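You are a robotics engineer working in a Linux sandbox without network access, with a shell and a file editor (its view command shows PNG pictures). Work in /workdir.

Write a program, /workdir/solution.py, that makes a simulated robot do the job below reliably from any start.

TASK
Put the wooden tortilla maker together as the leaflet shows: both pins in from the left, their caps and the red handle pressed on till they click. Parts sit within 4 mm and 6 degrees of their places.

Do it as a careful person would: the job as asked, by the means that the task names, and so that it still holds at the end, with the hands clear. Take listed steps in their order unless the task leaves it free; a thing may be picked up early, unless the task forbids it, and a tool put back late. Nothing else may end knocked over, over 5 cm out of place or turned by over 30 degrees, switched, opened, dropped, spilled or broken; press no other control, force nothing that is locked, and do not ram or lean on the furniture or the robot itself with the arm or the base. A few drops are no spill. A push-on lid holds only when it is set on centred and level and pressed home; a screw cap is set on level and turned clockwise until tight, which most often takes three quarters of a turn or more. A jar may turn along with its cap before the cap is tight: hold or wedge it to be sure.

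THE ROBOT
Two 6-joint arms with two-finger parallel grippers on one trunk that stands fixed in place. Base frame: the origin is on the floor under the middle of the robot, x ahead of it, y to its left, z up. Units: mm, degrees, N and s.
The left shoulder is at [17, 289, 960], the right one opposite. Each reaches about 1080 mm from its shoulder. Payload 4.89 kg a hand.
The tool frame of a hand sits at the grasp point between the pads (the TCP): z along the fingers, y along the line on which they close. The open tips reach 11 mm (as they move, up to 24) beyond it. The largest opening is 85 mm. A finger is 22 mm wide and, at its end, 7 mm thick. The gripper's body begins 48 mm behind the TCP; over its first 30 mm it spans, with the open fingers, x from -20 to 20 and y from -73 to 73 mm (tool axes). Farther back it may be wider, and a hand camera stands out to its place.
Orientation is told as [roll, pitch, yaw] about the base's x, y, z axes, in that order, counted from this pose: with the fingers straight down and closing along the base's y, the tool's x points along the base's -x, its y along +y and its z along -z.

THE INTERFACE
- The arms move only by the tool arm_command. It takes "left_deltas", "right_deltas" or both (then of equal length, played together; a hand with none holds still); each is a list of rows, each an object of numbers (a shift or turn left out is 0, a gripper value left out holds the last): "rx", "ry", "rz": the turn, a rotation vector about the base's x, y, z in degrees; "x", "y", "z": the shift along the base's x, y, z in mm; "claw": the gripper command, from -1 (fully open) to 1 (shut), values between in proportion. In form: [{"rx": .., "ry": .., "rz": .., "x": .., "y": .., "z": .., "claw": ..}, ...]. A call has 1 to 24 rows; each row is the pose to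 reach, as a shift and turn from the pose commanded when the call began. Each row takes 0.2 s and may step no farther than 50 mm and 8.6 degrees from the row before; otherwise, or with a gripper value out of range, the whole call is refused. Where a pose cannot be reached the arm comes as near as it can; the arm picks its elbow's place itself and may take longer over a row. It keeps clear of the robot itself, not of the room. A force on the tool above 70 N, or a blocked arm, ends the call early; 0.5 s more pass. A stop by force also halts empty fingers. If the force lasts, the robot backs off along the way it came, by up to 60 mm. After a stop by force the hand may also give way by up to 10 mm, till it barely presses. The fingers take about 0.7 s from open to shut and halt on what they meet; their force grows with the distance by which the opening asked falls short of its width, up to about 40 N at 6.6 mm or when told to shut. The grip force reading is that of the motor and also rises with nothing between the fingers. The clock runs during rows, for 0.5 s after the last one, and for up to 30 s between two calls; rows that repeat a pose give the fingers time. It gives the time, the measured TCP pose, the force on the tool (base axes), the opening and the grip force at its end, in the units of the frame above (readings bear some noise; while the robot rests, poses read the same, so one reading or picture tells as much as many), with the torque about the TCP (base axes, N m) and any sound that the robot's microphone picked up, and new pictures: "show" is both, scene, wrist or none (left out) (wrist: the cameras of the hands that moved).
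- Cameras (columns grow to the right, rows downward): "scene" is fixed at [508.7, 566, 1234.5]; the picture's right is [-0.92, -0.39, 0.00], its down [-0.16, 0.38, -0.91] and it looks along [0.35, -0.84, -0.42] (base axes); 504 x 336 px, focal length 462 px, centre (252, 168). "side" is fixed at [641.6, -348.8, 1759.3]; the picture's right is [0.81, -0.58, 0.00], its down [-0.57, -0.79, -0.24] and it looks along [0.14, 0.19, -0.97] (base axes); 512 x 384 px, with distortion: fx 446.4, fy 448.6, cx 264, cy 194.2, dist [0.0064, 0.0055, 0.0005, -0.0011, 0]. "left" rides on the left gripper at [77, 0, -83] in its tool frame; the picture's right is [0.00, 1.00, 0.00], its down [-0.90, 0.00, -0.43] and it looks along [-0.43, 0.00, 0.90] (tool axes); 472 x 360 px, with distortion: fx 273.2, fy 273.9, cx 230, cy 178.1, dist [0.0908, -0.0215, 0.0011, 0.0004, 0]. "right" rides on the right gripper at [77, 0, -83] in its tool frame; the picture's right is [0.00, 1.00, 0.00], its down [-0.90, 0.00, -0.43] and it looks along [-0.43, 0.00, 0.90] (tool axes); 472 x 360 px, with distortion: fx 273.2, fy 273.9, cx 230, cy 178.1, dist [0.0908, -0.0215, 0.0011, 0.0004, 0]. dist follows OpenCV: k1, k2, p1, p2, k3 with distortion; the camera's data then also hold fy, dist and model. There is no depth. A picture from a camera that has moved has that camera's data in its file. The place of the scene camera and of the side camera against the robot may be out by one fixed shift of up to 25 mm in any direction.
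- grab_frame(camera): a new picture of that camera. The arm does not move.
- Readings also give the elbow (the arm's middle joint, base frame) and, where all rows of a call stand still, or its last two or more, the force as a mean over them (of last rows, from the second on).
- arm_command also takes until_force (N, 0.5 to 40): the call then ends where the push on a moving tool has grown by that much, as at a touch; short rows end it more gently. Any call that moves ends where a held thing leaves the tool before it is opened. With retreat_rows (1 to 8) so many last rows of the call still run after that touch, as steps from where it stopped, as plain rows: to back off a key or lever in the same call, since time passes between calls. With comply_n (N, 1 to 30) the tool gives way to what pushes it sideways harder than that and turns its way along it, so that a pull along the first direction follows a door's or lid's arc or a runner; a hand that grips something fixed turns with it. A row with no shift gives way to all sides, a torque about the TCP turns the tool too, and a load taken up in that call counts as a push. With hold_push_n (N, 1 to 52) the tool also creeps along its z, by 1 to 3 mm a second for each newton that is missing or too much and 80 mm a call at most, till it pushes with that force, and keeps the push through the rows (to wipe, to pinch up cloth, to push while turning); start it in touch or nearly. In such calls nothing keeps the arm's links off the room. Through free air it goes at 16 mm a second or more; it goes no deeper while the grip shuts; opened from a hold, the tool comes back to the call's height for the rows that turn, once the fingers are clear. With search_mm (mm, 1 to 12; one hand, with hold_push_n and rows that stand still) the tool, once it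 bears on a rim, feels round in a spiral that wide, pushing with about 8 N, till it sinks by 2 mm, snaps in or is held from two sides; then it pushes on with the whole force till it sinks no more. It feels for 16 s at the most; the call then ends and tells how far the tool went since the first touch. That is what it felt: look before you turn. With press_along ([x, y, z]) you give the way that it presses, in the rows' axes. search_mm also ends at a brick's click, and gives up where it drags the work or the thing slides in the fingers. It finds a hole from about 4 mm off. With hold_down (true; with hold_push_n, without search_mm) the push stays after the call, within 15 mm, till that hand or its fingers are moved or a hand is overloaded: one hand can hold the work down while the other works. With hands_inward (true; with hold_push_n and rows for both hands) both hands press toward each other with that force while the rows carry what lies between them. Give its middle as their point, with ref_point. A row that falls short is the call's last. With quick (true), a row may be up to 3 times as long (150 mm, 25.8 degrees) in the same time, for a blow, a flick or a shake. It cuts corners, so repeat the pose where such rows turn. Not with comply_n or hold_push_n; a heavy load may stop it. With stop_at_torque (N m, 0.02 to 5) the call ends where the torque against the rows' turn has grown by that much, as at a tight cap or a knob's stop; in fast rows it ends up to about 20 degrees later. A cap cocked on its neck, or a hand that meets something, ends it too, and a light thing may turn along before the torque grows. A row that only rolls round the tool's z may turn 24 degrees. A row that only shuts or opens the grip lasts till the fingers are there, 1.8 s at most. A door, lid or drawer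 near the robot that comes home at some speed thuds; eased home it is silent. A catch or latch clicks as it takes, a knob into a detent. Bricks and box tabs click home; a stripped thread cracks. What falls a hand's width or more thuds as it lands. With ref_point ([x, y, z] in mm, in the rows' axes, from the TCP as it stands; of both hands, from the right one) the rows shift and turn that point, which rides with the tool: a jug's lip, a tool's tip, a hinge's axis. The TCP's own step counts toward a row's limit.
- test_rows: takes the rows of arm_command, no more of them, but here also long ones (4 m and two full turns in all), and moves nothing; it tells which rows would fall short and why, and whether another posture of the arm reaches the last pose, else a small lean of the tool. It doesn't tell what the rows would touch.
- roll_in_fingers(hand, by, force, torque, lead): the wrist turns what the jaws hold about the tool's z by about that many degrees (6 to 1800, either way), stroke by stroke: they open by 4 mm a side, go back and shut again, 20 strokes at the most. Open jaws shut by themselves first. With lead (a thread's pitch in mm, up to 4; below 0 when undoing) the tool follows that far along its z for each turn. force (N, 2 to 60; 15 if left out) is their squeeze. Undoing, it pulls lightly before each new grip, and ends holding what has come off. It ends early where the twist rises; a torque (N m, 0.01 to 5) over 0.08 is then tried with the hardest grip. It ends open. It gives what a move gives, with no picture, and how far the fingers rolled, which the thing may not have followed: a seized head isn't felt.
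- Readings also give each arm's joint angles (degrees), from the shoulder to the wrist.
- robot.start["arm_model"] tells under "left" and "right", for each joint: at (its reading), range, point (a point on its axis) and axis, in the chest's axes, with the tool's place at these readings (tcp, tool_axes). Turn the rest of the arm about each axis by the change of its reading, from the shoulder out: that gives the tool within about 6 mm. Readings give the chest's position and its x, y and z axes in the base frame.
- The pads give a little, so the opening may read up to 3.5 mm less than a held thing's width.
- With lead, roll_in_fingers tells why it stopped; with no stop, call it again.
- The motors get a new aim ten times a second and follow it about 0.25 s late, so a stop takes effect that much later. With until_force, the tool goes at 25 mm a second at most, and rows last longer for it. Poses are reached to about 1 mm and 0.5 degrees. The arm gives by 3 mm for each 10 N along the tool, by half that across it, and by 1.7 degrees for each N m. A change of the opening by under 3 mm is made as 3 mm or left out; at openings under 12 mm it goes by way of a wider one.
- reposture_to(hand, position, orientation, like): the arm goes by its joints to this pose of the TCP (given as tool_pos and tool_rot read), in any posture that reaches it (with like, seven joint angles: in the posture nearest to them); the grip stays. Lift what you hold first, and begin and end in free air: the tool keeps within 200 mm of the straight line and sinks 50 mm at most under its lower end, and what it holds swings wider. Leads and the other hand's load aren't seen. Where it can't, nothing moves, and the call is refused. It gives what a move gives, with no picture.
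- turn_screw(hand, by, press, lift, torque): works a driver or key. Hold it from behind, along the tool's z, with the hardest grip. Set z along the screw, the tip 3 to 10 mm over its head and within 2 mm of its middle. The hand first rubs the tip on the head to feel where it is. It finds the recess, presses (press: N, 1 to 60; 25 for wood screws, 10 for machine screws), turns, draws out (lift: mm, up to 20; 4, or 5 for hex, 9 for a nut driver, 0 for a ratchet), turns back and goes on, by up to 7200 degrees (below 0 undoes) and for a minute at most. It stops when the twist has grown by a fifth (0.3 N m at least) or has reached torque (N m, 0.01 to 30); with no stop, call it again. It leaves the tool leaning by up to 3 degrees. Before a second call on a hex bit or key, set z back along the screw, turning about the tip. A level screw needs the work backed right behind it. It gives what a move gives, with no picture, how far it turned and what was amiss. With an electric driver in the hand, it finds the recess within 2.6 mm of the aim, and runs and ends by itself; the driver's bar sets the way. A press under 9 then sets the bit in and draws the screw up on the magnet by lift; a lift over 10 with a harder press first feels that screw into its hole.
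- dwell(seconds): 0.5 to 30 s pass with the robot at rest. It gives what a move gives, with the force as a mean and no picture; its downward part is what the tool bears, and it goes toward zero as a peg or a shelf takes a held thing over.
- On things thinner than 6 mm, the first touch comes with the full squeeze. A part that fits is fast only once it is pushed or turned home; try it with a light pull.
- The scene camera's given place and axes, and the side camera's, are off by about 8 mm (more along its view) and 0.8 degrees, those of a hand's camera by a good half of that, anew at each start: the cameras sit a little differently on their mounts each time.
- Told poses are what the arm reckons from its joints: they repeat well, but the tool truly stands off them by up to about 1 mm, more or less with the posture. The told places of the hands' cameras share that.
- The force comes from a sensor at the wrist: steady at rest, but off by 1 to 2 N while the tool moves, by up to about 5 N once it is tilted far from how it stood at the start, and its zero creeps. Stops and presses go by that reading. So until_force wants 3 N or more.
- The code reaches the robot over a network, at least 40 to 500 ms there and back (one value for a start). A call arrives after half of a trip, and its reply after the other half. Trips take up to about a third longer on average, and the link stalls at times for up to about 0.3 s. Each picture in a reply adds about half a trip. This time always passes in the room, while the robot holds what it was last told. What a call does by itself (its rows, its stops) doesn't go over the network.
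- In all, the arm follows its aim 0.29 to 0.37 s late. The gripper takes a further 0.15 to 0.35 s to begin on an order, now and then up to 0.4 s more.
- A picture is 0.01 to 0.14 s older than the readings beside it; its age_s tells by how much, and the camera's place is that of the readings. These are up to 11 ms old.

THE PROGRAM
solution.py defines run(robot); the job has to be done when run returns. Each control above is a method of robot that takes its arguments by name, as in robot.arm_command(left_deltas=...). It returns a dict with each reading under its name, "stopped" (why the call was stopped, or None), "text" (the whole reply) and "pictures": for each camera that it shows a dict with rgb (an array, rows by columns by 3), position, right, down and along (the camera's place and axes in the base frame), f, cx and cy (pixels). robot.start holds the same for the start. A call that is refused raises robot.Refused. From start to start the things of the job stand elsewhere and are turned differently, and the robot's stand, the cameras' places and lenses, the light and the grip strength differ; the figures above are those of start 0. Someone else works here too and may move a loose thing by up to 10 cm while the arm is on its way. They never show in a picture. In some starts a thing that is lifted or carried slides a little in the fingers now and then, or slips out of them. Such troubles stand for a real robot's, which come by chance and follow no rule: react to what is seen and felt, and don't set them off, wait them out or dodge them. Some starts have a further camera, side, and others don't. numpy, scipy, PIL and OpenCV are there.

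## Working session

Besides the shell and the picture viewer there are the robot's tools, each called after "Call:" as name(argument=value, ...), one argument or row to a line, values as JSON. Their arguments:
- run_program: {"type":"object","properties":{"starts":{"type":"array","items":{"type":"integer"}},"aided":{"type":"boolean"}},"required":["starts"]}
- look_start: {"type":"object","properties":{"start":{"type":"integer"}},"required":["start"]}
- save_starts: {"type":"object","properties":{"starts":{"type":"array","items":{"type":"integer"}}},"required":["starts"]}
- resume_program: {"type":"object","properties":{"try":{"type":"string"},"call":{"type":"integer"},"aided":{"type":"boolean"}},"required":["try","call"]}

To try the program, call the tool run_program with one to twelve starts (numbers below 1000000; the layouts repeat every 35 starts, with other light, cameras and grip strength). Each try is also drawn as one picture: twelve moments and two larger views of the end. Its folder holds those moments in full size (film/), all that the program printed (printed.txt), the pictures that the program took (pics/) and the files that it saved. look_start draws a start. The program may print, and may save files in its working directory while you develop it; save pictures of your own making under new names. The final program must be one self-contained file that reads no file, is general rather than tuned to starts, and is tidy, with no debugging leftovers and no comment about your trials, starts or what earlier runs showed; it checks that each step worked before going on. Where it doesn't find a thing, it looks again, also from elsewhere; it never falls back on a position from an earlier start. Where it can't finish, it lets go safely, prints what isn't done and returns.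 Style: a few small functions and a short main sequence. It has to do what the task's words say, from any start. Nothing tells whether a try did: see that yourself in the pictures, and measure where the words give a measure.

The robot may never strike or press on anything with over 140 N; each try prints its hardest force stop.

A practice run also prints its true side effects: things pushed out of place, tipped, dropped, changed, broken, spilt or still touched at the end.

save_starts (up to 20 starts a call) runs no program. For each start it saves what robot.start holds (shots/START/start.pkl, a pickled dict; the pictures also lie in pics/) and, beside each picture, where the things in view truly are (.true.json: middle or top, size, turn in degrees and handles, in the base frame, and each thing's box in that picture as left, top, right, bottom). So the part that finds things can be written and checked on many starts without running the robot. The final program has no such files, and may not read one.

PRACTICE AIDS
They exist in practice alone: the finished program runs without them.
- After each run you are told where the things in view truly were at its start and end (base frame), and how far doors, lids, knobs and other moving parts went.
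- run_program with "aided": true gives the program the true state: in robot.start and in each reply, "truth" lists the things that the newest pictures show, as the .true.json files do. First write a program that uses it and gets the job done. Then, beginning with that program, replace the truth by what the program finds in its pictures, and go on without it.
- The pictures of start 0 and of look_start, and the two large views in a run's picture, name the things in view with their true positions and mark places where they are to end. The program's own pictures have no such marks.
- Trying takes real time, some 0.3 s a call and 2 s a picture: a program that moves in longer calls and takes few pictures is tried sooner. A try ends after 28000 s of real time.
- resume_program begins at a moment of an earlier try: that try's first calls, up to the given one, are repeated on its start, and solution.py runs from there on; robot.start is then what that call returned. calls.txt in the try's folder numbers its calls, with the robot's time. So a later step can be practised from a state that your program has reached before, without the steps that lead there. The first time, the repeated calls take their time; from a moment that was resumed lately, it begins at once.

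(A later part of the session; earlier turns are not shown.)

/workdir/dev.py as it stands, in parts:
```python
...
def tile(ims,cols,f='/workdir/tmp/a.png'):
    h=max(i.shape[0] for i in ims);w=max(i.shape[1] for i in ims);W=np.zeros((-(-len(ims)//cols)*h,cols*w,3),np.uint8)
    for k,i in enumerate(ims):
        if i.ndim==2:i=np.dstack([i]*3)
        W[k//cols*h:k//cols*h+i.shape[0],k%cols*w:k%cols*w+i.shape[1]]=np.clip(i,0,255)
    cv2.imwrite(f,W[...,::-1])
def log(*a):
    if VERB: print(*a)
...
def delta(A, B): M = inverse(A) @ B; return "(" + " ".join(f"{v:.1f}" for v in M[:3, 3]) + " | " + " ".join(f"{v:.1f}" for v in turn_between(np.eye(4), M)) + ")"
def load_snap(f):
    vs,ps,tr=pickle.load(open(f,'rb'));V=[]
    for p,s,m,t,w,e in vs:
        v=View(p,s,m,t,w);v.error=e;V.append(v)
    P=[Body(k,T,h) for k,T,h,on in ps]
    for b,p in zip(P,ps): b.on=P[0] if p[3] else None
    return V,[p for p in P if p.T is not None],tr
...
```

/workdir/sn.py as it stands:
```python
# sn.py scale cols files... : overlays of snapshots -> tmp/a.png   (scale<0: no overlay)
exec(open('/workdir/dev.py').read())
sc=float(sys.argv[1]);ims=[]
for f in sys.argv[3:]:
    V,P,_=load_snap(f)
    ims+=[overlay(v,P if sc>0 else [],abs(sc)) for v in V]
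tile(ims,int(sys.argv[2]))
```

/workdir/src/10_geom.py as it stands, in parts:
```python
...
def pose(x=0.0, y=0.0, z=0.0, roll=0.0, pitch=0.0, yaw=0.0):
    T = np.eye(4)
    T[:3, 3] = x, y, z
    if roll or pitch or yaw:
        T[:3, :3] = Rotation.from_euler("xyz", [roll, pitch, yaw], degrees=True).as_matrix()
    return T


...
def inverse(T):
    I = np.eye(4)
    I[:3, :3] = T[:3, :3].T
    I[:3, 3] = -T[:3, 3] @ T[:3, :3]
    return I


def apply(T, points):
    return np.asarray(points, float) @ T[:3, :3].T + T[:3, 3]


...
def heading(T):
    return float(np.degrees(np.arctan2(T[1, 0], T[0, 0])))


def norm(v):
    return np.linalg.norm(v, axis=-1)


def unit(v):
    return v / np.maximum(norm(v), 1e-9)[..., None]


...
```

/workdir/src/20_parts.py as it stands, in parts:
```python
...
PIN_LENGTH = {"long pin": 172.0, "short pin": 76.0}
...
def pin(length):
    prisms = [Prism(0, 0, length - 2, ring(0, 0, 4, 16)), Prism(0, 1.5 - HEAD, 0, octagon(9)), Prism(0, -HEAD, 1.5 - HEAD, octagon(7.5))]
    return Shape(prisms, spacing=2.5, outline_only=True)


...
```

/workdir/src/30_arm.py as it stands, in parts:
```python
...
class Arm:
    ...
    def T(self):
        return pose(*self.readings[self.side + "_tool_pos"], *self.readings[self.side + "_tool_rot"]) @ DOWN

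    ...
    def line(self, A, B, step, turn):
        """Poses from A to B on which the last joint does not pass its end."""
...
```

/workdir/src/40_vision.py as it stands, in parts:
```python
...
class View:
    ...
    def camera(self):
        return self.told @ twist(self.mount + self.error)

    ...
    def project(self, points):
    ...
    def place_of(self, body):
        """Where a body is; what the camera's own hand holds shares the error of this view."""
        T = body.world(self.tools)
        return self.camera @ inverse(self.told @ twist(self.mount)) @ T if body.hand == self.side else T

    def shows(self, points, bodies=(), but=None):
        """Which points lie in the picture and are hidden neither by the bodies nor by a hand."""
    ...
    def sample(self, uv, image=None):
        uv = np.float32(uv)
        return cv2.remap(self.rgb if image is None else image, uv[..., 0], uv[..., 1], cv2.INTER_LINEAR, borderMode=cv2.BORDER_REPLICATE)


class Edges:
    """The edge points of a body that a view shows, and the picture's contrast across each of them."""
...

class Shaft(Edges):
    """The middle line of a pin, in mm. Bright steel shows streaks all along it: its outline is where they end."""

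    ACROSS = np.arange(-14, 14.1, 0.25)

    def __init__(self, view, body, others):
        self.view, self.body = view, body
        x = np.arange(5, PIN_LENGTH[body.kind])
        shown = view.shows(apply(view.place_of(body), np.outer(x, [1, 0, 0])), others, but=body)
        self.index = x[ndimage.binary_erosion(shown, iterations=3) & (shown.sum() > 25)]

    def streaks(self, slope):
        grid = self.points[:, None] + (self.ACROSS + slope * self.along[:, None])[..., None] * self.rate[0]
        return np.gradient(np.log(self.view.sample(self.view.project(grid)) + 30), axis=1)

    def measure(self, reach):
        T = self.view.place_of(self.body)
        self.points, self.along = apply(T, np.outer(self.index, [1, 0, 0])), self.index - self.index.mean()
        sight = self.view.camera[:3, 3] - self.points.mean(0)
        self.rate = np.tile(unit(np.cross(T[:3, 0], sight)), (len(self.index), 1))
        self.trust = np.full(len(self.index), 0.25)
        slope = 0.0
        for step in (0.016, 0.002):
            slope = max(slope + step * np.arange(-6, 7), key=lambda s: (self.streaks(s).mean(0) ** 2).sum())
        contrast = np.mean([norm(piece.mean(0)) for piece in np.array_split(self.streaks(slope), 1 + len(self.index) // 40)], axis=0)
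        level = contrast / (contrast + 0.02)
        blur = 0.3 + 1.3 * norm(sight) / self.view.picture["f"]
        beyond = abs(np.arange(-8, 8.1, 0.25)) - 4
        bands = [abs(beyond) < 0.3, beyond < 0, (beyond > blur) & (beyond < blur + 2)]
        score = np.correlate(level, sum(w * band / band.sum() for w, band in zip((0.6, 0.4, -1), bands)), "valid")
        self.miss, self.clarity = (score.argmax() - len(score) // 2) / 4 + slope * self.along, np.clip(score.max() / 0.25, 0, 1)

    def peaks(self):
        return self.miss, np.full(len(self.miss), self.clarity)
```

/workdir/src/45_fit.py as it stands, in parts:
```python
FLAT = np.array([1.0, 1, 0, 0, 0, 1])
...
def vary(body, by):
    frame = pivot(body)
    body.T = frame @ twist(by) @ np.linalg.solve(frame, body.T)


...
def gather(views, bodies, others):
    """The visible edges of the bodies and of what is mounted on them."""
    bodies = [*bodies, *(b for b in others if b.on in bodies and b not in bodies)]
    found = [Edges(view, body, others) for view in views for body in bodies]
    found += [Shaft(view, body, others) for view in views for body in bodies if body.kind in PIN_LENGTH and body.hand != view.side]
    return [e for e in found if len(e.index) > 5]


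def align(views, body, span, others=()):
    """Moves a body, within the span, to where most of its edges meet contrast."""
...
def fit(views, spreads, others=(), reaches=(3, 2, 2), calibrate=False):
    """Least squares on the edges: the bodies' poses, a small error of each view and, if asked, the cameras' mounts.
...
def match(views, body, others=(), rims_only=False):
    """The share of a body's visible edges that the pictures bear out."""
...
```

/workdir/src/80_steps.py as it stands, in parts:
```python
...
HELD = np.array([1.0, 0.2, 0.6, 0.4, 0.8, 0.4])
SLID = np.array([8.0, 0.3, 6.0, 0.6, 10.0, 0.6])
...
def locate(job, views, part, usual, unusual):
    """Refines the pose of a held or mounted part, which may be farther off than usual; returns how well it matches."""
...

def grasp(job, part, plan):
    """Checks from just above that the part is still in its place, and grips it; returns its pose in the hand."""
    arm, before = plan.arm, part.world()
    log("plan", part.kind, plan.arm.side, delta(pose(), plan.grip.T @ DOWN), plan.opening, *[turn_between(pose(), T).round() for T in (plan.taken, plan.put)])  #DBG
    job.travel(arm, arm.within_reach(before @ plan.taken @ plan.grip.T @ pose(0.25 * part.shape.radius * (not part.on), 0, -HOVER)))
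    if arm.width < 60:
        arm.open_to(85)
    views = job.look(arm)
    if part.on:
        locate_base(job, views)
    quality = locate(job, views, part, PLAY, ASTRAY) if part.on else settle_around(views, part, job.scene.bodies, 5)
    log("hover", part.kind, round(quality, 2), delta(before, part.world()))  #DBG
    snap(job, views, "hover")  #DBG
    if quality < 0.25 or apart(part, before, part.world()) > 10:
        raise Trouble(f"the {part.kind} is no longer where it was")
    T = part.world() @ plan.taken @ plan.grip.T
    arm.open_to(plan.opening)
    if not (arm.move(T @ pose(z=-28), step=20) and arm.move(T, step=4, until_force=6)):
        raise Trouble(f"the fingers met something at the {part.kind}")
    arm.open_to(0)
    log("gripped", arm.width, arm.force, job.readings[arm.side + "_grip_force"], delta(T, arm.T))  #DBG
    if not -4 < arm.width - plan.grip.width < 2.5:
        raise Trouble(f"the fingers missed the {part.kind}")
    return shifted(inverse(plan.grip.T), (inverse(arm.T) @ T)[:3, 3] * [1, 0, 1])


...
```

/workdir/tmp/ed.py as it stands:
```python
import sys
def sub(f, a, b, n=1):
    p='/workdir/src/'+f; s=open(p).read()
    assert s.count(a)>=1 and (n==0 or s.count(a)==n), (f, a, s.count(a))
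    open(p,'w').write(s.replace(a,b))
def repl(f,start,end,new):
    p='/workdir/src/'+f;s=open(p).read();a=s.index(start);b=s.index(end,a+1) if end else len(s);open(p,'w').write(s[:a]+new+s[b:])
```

View /workdir/tmp/a.png

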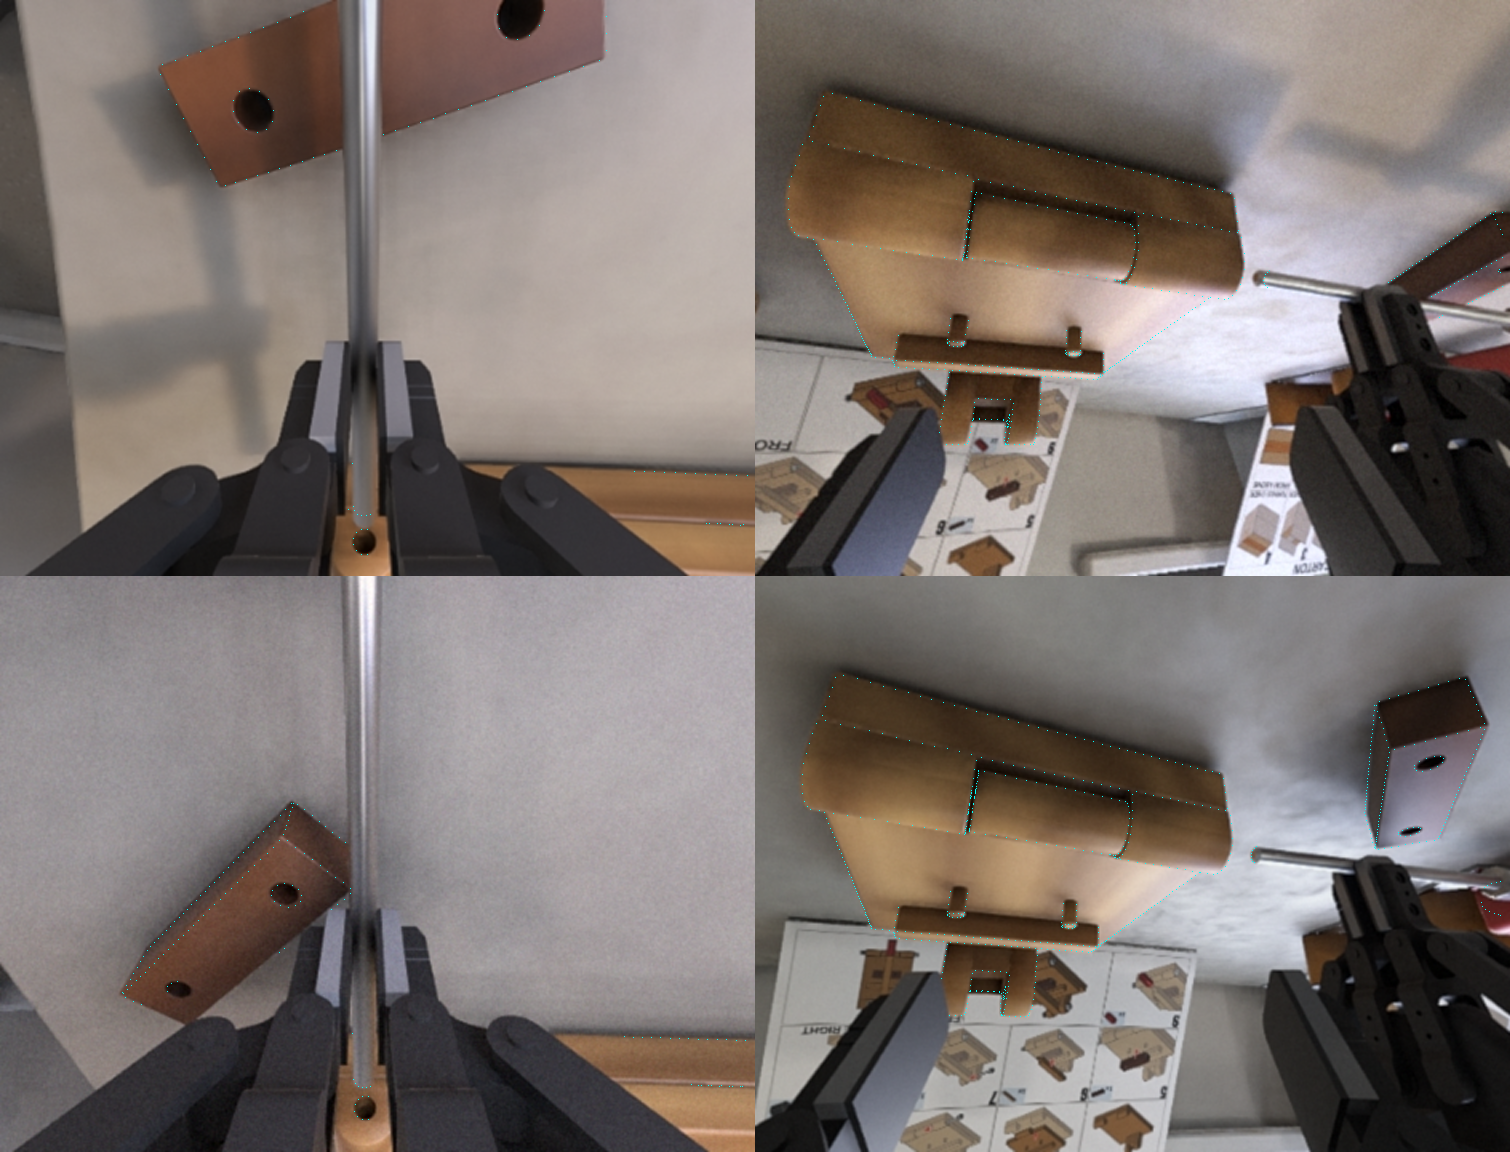

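```bash
cd /workdir && cat > tmp/pt.py <<'E'
# perturbation test of held-pin location
exec(open('/workdir/dev.py').read())
import types
def snap(*a):pass
for f in sys.argv[2:]: exec(open(f).read())
F=[f for f in sorted(glob.glob('runs/02[145]_start*/s*pin.pkl'))];rng=np.random.default_rng(1);out=[];t0=time.time()
for f in F[int(sys.argv[1])::2]:
    V,P,tr=load_snap(f);p=next((b for b in P if b.hand),None)
    if p is None or len(V)<2: continue
    job=types.SimpleNamespace(scene=types.SimpleNamespace(base=P[0],bodies=P));L=PIN_LENGTH[p.kind];ref=p.T;tool=V[0].tools[p.hand]
    if p.kind=='long pin' and ('025_start42' in f or '025_start61' in f):
        t=next(t for t in tr if t['name']==p.kind);W=tool@p.T;c=apply(W,(79,0,0));ax=unit(W[:3,0]*[1,1,0])
        c=c+ax*((t['centre']-c)@ax);c[2]=t['centre'][2]
        ref=inverse(tool)@pose(*c,yaw=heading(W))@pose(pitch=t['tilt']-90)@pose(-79)
    res=[];B=P[0].T;E0=[v.error.copy() for v in V]
    for k in range(5):
        p.T=ref;P[0].T=B
        for v,e in zip(V,E0): v.error=e.copy()
        if k: vary(p,rng.uniform(-1,1,6)*[6,0,5,0,7,0])
        q=locate(job,V,p,HELD,SLID);M=inverse(ref)@p.T;tip=apply(M,(L,0,0))-(L,0,0);tilt=np.degrees(M[2,0])
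        ok=norm(tip[1:])<1.6 and abs(tilt)<1.6 and abs(tip[0])<4;out.append((ok,q,k))
        if not ok: res.append(f'{k}:{q:.2f}({tip[0]:.0f},{tip[2]:.0f},{tilt:.0f})')
    if res: print(f[5:-4],*res)
o=np.array(out);print('ok',o[:,0].mean().round(2),len(o),'q ok',np.percentile(o[o[:,0]>0,1],[0,10,50]),'q bad',np.percentile(np.r_[0,o[o[:,0]==0,1]],[50,100]),round(time.time()-t0))
E
cat > pt.sh <<'E'
cd /workdir; (python3 tmp/pt.py 0 $@ > tmp/o1.txt 2>&1 & python3 tmp/pt.py 1 $@ > tmp/o2.txt 2>&1; wait); cat tmp/o1.txt tmp/o2.txt | sed 's/_start/_/; s/0\./\./g'
E
bash pt.sh
```

```text
021_36/s014_longpin 3:.25(4,1,3)
021_36/s033_shortpin 0:.56(1,1,3) 1:.57(1,1,3) 2:.57(1,0,3) 3:.56(1,1,3) 4:.57(1,0,3)
021_49/s006_longpin 2:.51(-3,2,2) 4:.50(-3,2,2)
021_50/s010_longpin 2:.44(-4,2,4) 4:.39(-7,-1,-0)
021_50/s012_longpin 2:.41(1,5,5) 3:.43(1,4,5)
021_50/s031_shortpin 2:.43(8,1,-2) 3:.61(-1,7,5)
025_36/s008_longpin 3:.65(-4,0,-0) 4:.62(-5,-0,-0)
025_36/s027_shortpin 3:.60(-0,8,5)
025_44/s007_longpin 2:.45(16,-0,-0)
025_44/s027_shortpin 1:.30(-7,-7,2)
025_53/s007_longpin 1:.57(-3,-1,-3) 3:.53(-4,-2,-4) 4:.57(-3,-1,-3)
025_61/s015_longpin 1:.33(-2,1,-3) 2:.72(-5,7,-0) 3:.68(-10,6,-0)
ok .72 90 q ok [.15 .6  .7 ] q bad [.55 .72] 25
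021_36/s015_longpin 1:.66(6,-0,-0) 3:.66(8,-0,-0) 4:.66(7,-0,0)
021_36/s034_shortpin 0:.65(2,-1,4) 1:.63(1,6,9) 2:.62(2,-0,4) 3:.62(1,6,9) 4:.66(2,-1,4)
021_44/s008_longpin 1:.35(3,2,4) 2:.72(6,-0,-0) 3:.72(6,0,0) 4:.36(3,2,4)
021_50/s011_longpin 2:.37(1,5,6) 4:.36(1,5,6)
021_50/s030_shortpin 2:.23(-13,10,6) 3:.43(-2,13,8)
024_36/s017_longpin 0:.32(0,0,-2) 1:.29(0,0,-2) 2:.25(-1,-3,-7) 3:.16(-3,10,7) 4:.17(-6,-9,-4)
025_41/s006_longpin 4:.33(3,2,1)
025_42/s007_longpin 0:.65(-2,5,0) 1:.65(-2,5,0) 2:.65(6,5,0) 3:.65(-6,5,1) 4:.29(-2,1,-2)
025_42/s009_longpin 1:.62(6,-1,0) 2:.62(-5,-1,0)
025_44/s008_longpin 2:.46(15,-1,-1)
025_53/s008_longpin 2:.79(4,2,1) 3:.55(6,10,0)
025_61/s016_longpin 2:.23(7,6,3)
ok .63 90 q ok [.56 .6  .68] q bad [.59 .79] 25
```

```bash
cd /workdir && cat > tmp/pd.py <<'E'
exec(open('/workdir/dev.py').read())
ims=[];prev=None
for f in sorted(glob.glob('runs/02[145]_start*/s*pin.pkl')):
    V,P,tr=load_snap(f);p=next((b for b in P if b.hand),None)
    if p is None or len(V)<2: continue
    v=V[1];T=v.place_of(p);L=PIN_LENGTH[p.kind]
    if prev and norm(prev.told[:3,3]-v.told[:3,3])<2 and norm(prev.tools['left'][:3,3]-v.tools['left'][:3,3])>20:
        r=unit(np.cross(T[:3,0],v.camera[:3,3]-T[:3,3]))
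        x,y=np.meshgrid(np.arange(-25,190,.45),np.arange(-14,14,.45))
        uv=v.project(apply(T,np.stack([x,0*x,0*x],-1))+y[...,None]*r*-np.sign(r[2]))
        a,b=v.sample(uv),prev.sample(uv);d=norm(np.log(a+20)-np.log(b+20))*400
        a=(np.clip(a/255,0,1)**.7*255);a[-2:]=0;d[-2:]=255;cv2.putText(a,f[7]+f[14:16],(0,12),0,.4,(0,255,0))
        ims+=[a,d]
    prev=v
tile(ims,2)
E
python3 tmp/pd.py
```

```text
(no output)
```

View /workdir/tmp/a.png

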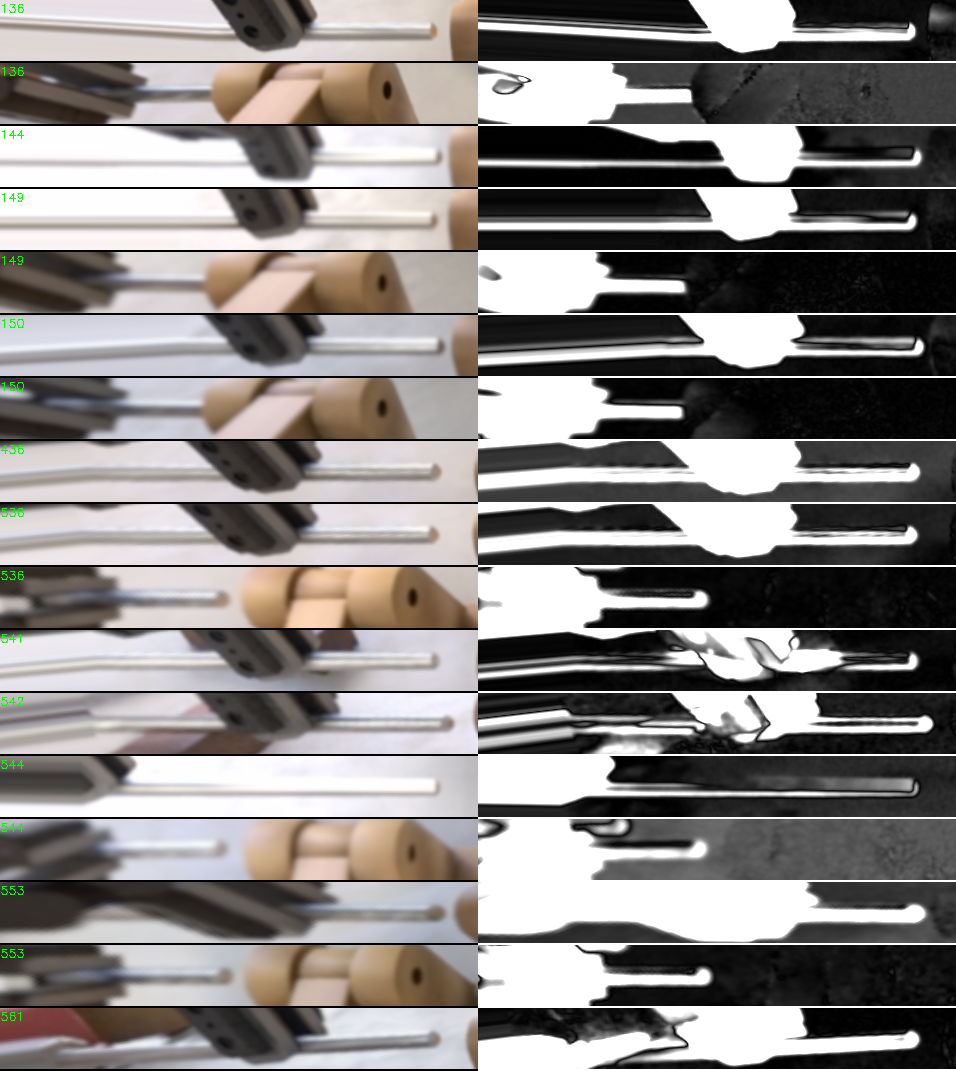

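```bash
cd /workdir && cat > tmp/pp.py <<'E'
exec(open('/workdir/dev.py').read())
ims=[]
for f in sorted(glob.glob('runs/02[145]_start*/s*pin.pkl')):
    V,P,tr=load_snap(f);p=next((b for b in P if b.hand),None)
    if p is None or len(V)<2: continue
    v=V[1];T=v.place_of(p);L=PIN_LENGTH[p.kind];s=Shaft(v,p,P);idx=s.index[s.index>L-40]
    if len(idx)<5: print(f,'hidden');continue
    r=unit(np.cross(T[:3,0],v.camera[:3,3]-T[:3,3]));x,y=np.meshgrid(idx,np.arange(-10,10.1,.25))
    g=np.log(v.sample(v.project(apply(T,np.stack([x,0*x,0*x],-1))+y[...,None]*r*np.sign(r[2])))+20).mean(1);g-=g[:6].mean(0)
    im=np.full((110,162,3),255,np.uint8);im[:,[48,112]]=200;im[:,-1]=0;im[-1]=0
    for c in (0,2): cv2.polylines(im,[np.int32(np.c_[np.arange(81)*2,40-g[:,c]*70])],False,(255,0,0) if c==0 else (0,0,255))
    cv2.putText(im,f[7]+f[14:16]+p.kind[0]+f' {len(s.index)} {norm(v.camera[:3,3]-apply(T,(L,0,0))):.0f} {np.degrees(np.arccos(abs(r[2]))):.0f}',(0,105),0,.4,(0,100,0));ims.append(im)
tile(ims,8)
E
python3 tmp/pp.py
```

```text
(no output)
```

View /workdir/tmp/a.png

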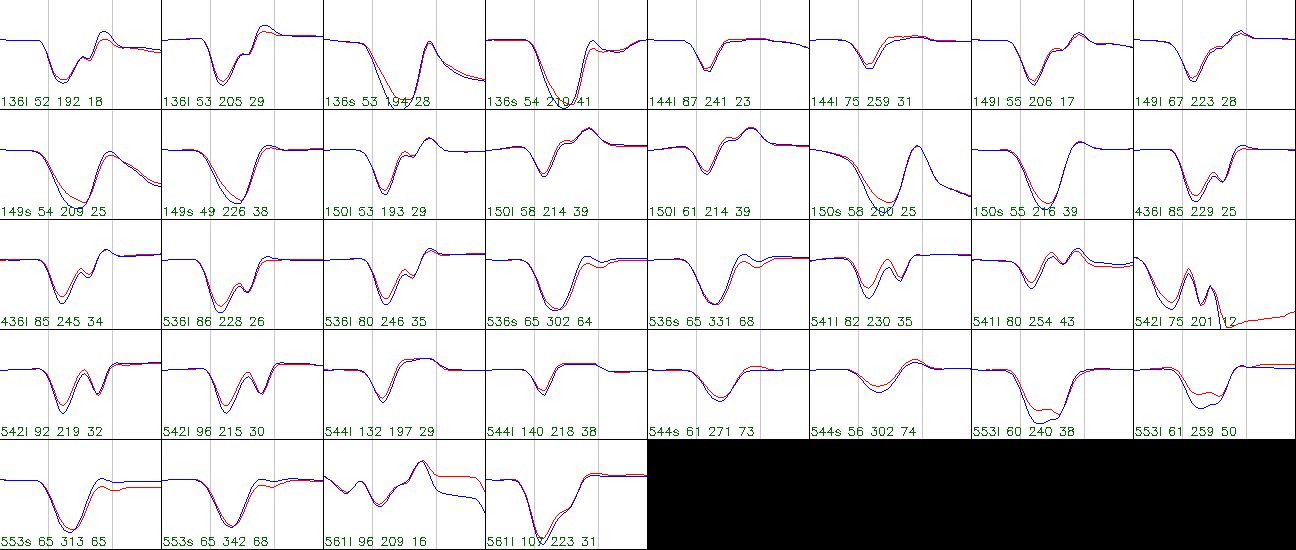

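```bash
cd /workdir && cat > tmp/v1.py <<'E'
class HeldShaft(Shaft):
    """The same for a pin in the air, seen from the side: its underside is a dark line."""

    def darkness(self, slope):
        grid = self.points[:, None] + (self.ACROSS - 2 + slope * self.along[:, None])[..., None] * self.rate[0]
        strip = np.log(self.view.sample(self.view.project(grid)).mean(2) + 30)
        pieces = np.array([piece.mean(0) for piece in np.array_split(strip, 1 + len(strip) // 8)])
        far, below, under, dark, top = (pieces[:, int(4 * at) + 28:][:, :len(self.ACROSS) - 40] for at in (-7, -4.75, -3, -2.25, 3))
        fall, unrest = np.maximum(below - under, 0), abs(far - below)
        return (fall / (fall + K1) * np.clip((top - dark) / 0.1, 0, 1) - 0.5 * unrest / (unrest + 0.3)).mean(0)

    def measure(self, reach):
        T = self.view.place_of(self.body)
        self.points, self.along = apply(T, np.outer(self.index, [1, 0, 0])), self.index - self.index.mean()
        across = unit(np.cross(T[:3, 0], self.view.camera[:3, 3] - self.points.mean(0)))
        self.rate = np.tile(across * np.sign(across[2]), (len(self.index), 1))
        self.trust = np.full(len(self.index), TR)
        slope = 0.0
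        for step in (0.0035 * reach, 0.003):
            slope = max(slope + step * np.arange(-6, 7), key=lambda s: self.darkness(s).max())
        score = self.darkness(slope)
        self.miss, self.clarity = (score.argmax() - len(score) // 2) / 4 + slope * self.along, np.clip(score.max() / 0.25, 0, 1)
K1=.25;TR=.5
def gather(views, bodies, others):
    bodies = [*bodies, *(b for b in others if b.on in bodies and b not in bodies)]
    found = [Edges(view, body, others) for view in views for body in bodies]
    found += [(HeldShaft if body.hand else Shaft)(view, body, others) for view in views for body in bodies if body.kind in PIN_LENGTH and body.hand != view.side]
    return [e for e in found if len(e.index) > 5]
def locate(job, views, part, usual, unusual):
    base, bodies, before, found = job.scene.base, job.scene.bodies, part.T, []
    for spread, doubt in ((usual, 0), (unusual, 0.05)):
        part.T = before
        if doubt and part.kind in PIN_LENGTH:
            fit(views[1:], {part: spread*[0,0,1,0,1,0]}, bodies, (8,8,3))
            align(views, part, spread*[1,0,.25,0,0,0], bodies)
        fit(views, {part: spread, base: FLAT}, bodies, (3,2,2))
        found.append((match(views, part, bodies) - doubt, part.T))
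    quality, part.T = max(found, key=lambda f: f[0])
    return quality
E
bash pt.sh tmp/v1.py
```

```text
021_36/s033_shortpin 0:.67(0,0,2) 1:.66(0,0,2) 2:.68(0,0,2) 3:.59(0,0,3) 4:.64(0,0,2)
021_50/s031_shortpin 1:.65(0,-4,-2) 2:.49(7,-5,-8) 3:.64(-1,5,3) 4:.65(0,-4,-1)
025_36/s027_shortpin 1:.61(6,7,3) 4:.60(3,3,3)
025_44/s027_shortpin 1:.47(-3,2,4) 3:.37(4,2,-0) 4:.37(0,-2,-13)
025_53/s007_longpin 1:.65(-4,-2,-3) 4:.67(-3,-2,-3)
025_53/s026_shortpin 4:.47(-1,0,2)
025_61/s015_longpin 0:.56(-2,0,3) 1:.52(-2,-0,3) 2:.55(-2,0,4) 3:.57(-2,0,4) 4:.56(-2,0,3)
ok .76 90 q ok [.34 .7  .78] q bad [.59 .68] 30
021_36/s015_longpin 4:.80(7,-0,1)
021_36/s034_shortpin 1:.57(-3,2,-2) 2:.71(2,-1,4) 3:.42(6,-1,-2) 4:.71(2,2,6)
021_44/s008_longpin 1:.84(6,-1,0) 2:.84(6,-0,-0)
025_36/s007_longpin 3:.83(-3,-2,-1)
025_36/s026_shortpin 2:.58(4,6,3) 3:.57(5,4,1)
025_42/s007_longpin 0:.87(-1,2,5) 1:.85(-1,2,5) 2:.87(-2,2,5) 3:.87(-2,2,5) 4:.87(-1,2,5)
025_44/s028_shortpin 1:.53(-2,-4,-7) 2:.53(-2,-4,-6) 3:.48(0,-1,-5) 4:.49(0,-1,-5)
025_53/s008_longpin 1:.81(-2,-2,-0)
025_53/s027_shortpin 1:.48(5,4,-1) 2:.61(-0,-3,-2) 3:.42(-4,-8,-11) 4:.63(-0,-3,-2)
ok .73 90 q ok [.56 .71 .79] q bad [.63 .87] 31
```

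```bash
cd /workdir && python3 sn.py 1.4 2 runs/025_start53/s027_shortpin.pkl runs/021_start36/s034_shortpin.pkl; grep -h -B3 -m1 "locate short" runs/025_start{36,44,53}/log.txt runs/021_start{36,49}/log.txt | grep vant;  grep -h "plan short pin left" runs/025_start{36,44,53}/log.txt
```

```text
[482] vantage right 52.5 30 120 -50
[607] vantage right 52.5 20 70 -50
[454] vantage right 52.5 30 120 -50
[817] vantage right 35.0 40 0 -50
[472] vantage right 35.0 40 0 -50
[467] plan short pin left (15.0 0.0 18.0 | 0.0 0.0 0.0) 30 [0. 0. 0.] [35.  0.  0.]
[492] plan short pin left (15.0 0.0 21.0 | 0.0 0.0 0.0) 22 [-7.  0.  0.] [35.  0.  0.]
[591] plan short pin left (15.0 0.0 18.0 | 0.0 0.0 0.0) 30 [0. 0. 0.] [35.  0.  0.]
[439] plan short pin left (15.0 0.0 18.0 | 0.0 0.0 0.0) 30 [0. 0. 0.] [35.  0.  0.]
```

View /workdir/tmp/a.png

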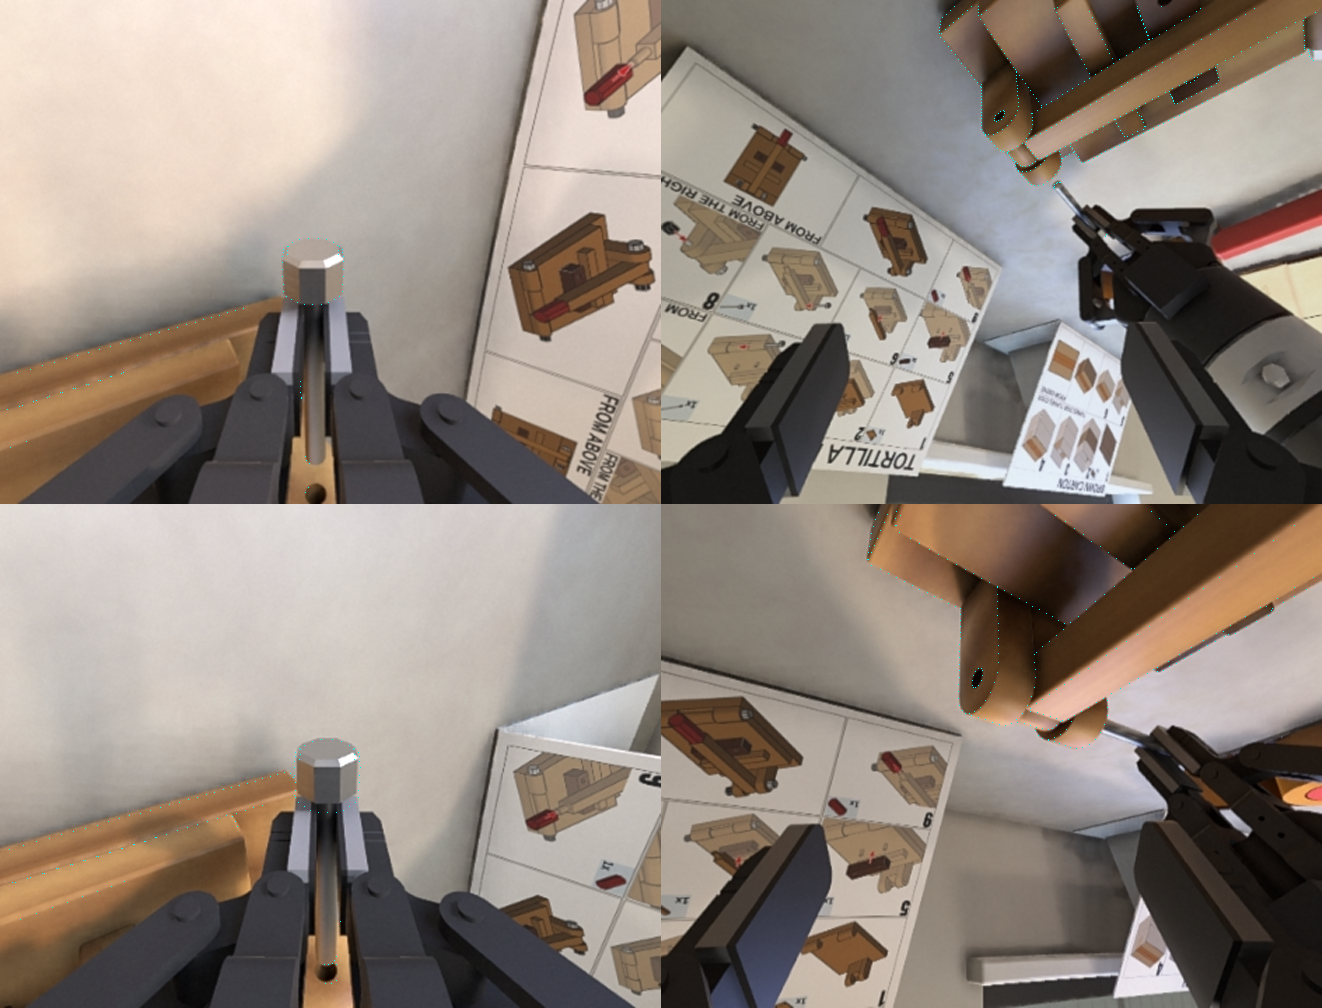

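```bash
cd /workdir && cat > tmp/e.py <<'E'
exec(open('/workdir/tmp/ed.py').read())
repl('40_vision.py','class Shaft',None,'''class Shaft(Edges):
    """The middle line of a lying pin, in mm. Bright steel shows streaks all along it: its outline is where they end."""

    ACROSS = np.arange(-14, 14.1, 0.25)

    def __init__(self, view, body, others):
        self.view, self.body = view, body
        x = np.arange(5, PIN_LENGTH[body.kind])
        shown = view.shows(apply(view.place_of(body), np.outer(x, [1, 0, 0])), others, but=body)
        self.index = x[ndimage.binary_erosion(shown, iterations=3) & (shown.sum() > 25)]
        self.trust = np.full(len(self.index), 0.4 if body.hand else 0.25)

    def sections(self, slope, length):
        """The mean brightness across pieces of about this length."""
        grid = self.points[:, None] + (self.ACROSS + slope * self.along[:, None])[..., None] * self.rate[0]
        strip = np.log(self.view.sample(self.view.project(grid)) + 30)
        return np.array([piece.mean(0) for piece in np.array_split(strip, 1 + len(strip) // length)])

    def sharpness(self, slope):
        return (np.gradient(self.sections(slope, 200), axis=1) ** 2).sum()

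    def scores(self, slope):
        contrast = norm(np.gradient(self.sections(slope, 40), axis=1)).mean(0)
        beyond = abs(np.arange(-8, 8.1, 0.25)) - 4
        bands = [abs(beyond) < 0.3, beyond < 0, (beyond > self.blur) & (beyond < self.blur + 2)]
        return np.correlate(contrast / (contrast + 0.02), sum(w * band / band.sum() for w, band in zip((0.6, 0.4, -1), bands)), "valid")

    def measure(self, reach):
        T = self.view.place_of(self.body)
        self.points, self.along = apply(T, np.outer(self.index, [1, 0, 0])), self.index - self.index.mean()
        sight = self.view.camera[:3, 3] - self.points.mean(0)
        across = unit(np.cross(T[:3, 0], sight))
        self.rate = np.tile(across * np.copysign(1, across[2]), (len(self.index), 1))
        self.blur = 0.3 + 1.3 * norm(sight) / self.view.picture["f"]
        slope = 0.0
        for step in (0.008 + 0.003 * reach, 0.003):
            slope = max(slope + step * np.arange(-6, 7), key=self.sharpness)
        score = self.scores(slope)
        self.miss, self.clarity = (score.argmax() - len(score) // 2) / 4 + slope * self.along, np.clip(score.max() / 0.25, 0, 1)

    def peaks(self):
        return self.miss, np.full(len(self.miss), self.clarity)


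class HeldShaft(Shaft):
    """The same for a pin in the air that is seen from the side: its underside shows as a dark line."""

    def sharpness(self, slope):
        return self.scores(slope).max()

    def scores(self, slope):
        pieces = self.sections(slope, 8).mean(2)
        far, below, under, dark, top = (np.roll(pieces, -int(4 * at), 1)[:, 28:-28] for at in (-7, -4.75, -3, -2.25, 3))
        fall, unrest = np.maximum(below - under, 0), abs(far - below)
        return (fall / (fall + 0.25) * np.clip((top - dark) / 0.1, 0, 1) - 0.5 * unrest / (unrest + 0.3)).mean(0)
''')
sub('45_fit.py','''    found += [Shaft(view, body, others) for view in views for body in bodies if body.kind in PIN_LENGTH and body.hand != view.side]
''','''    for view, pin in itertools.product(views, (body for body in bodies if body.kind in PIN_LENGTH)):
        if not pin.hand:
            found.append(Shaft(view, pin, others))
        elif abs(unit(apply(inverse(view.tools[pin.hand]), view.camera[:3, 3]))[1]) > 0.3:
            found.append(HeldShaft(view, pin, others))
''')
repl('80_steps.py','def locate(job','def grasp','''def locate(job, views, part, usual, unusual):
    """Refines the pose of a held or mounted part, which may be farther off than usual; returns how well it matches."""
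    base, bodies, before, found = job.scene.base, job.scene.bodies, part.T, []

    def refine(spread, doubt):
        fit(views, {part: spread, base: FLAT}, bodies)
        found.append((match(views, part, bodies) - doubt, part.T))
        part.T = before

    refine(usual, 0)
    align(views, part, unusual, bodies)
    refine(unusual, 0.08)
    if part.kind in PIN_LENGTH:
        fit(views[-1:], {part: unusual * [0, 0, 1, 0, 1, 0]}, bodies, (8, 8, 3))
        align(views, part, unusual * [1, 0, 0.25, 0, 0, 0], bodies)
        refine(unusual, 0.05)
    quality, part.T = max(found, key=lambda f: f[0])
    log("  locate", part.kind, *[f"{q:.2f} " + (delta(pose(z=16), T @ inverse(before) @ pose(z=16)) if part.hand else delta(before, T)) for q, T in found])  #DBG
    snap(job, views, part.kind.replace(" ", ""))  #DBG
    return quality


''')
E
python3 tmp/e.py; bash pt.sh
```

```text
021_36/s033_shortpin 0:.61(1,0,3) 1:.57(1,1,3) 2:.66(0,0,2) 3:.61(1,0,3) 4:.65(0,0,2)
021_50/s031_shortpin 2:.27(2,5,-6) 3:.60(-1,8,5)
025_44/s027_shortpin 1:.28(-6,-6,3)
025_53/s007_longpin 1:.66(-3,-2,-3) 4:.66(-3,-2,-3)
025_61/s015_longpin 0:.55(-2,0,3) 1:.50(-3,-0,3) 2:.49(-2,0,4) 3:.55(-2,0,4) 4:.48(-2,0,4)
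ok .83 90 q ok [.56 .61 .76] q bad [.56 .66] 36
021_36/s015_longpin 4:.77(7,-0,0)
021_36/s034_shortpin 0:.62(2,-1,4) 1:.65(2,-1,4) 2:.61(2,-1,4) 3:.58(1,6,8) 4:.63(2,-1,4)
021_44/s008_longpin 2:.81(6,-0,-0)
021_49/s026_shortpin 3:.62(-2,9,5)
021_50/s030_shortpin 2:.51(-2,12,7) 3:.44(-1,9,6)
025_42/s007_longpin 0:.86(-1,2,5) 1:.84(-2,2,5) 2:.84(-1,2,5) 3:.85(-2,2,5) 4:.85(-2,2,5)
025_53/s027_shortpin 2:.60(0,-2,-1) 3:.60(-0,-2,-1)
ok .81 90 q ok [.53 .59 .76] q bad [.63 .86] 32
```

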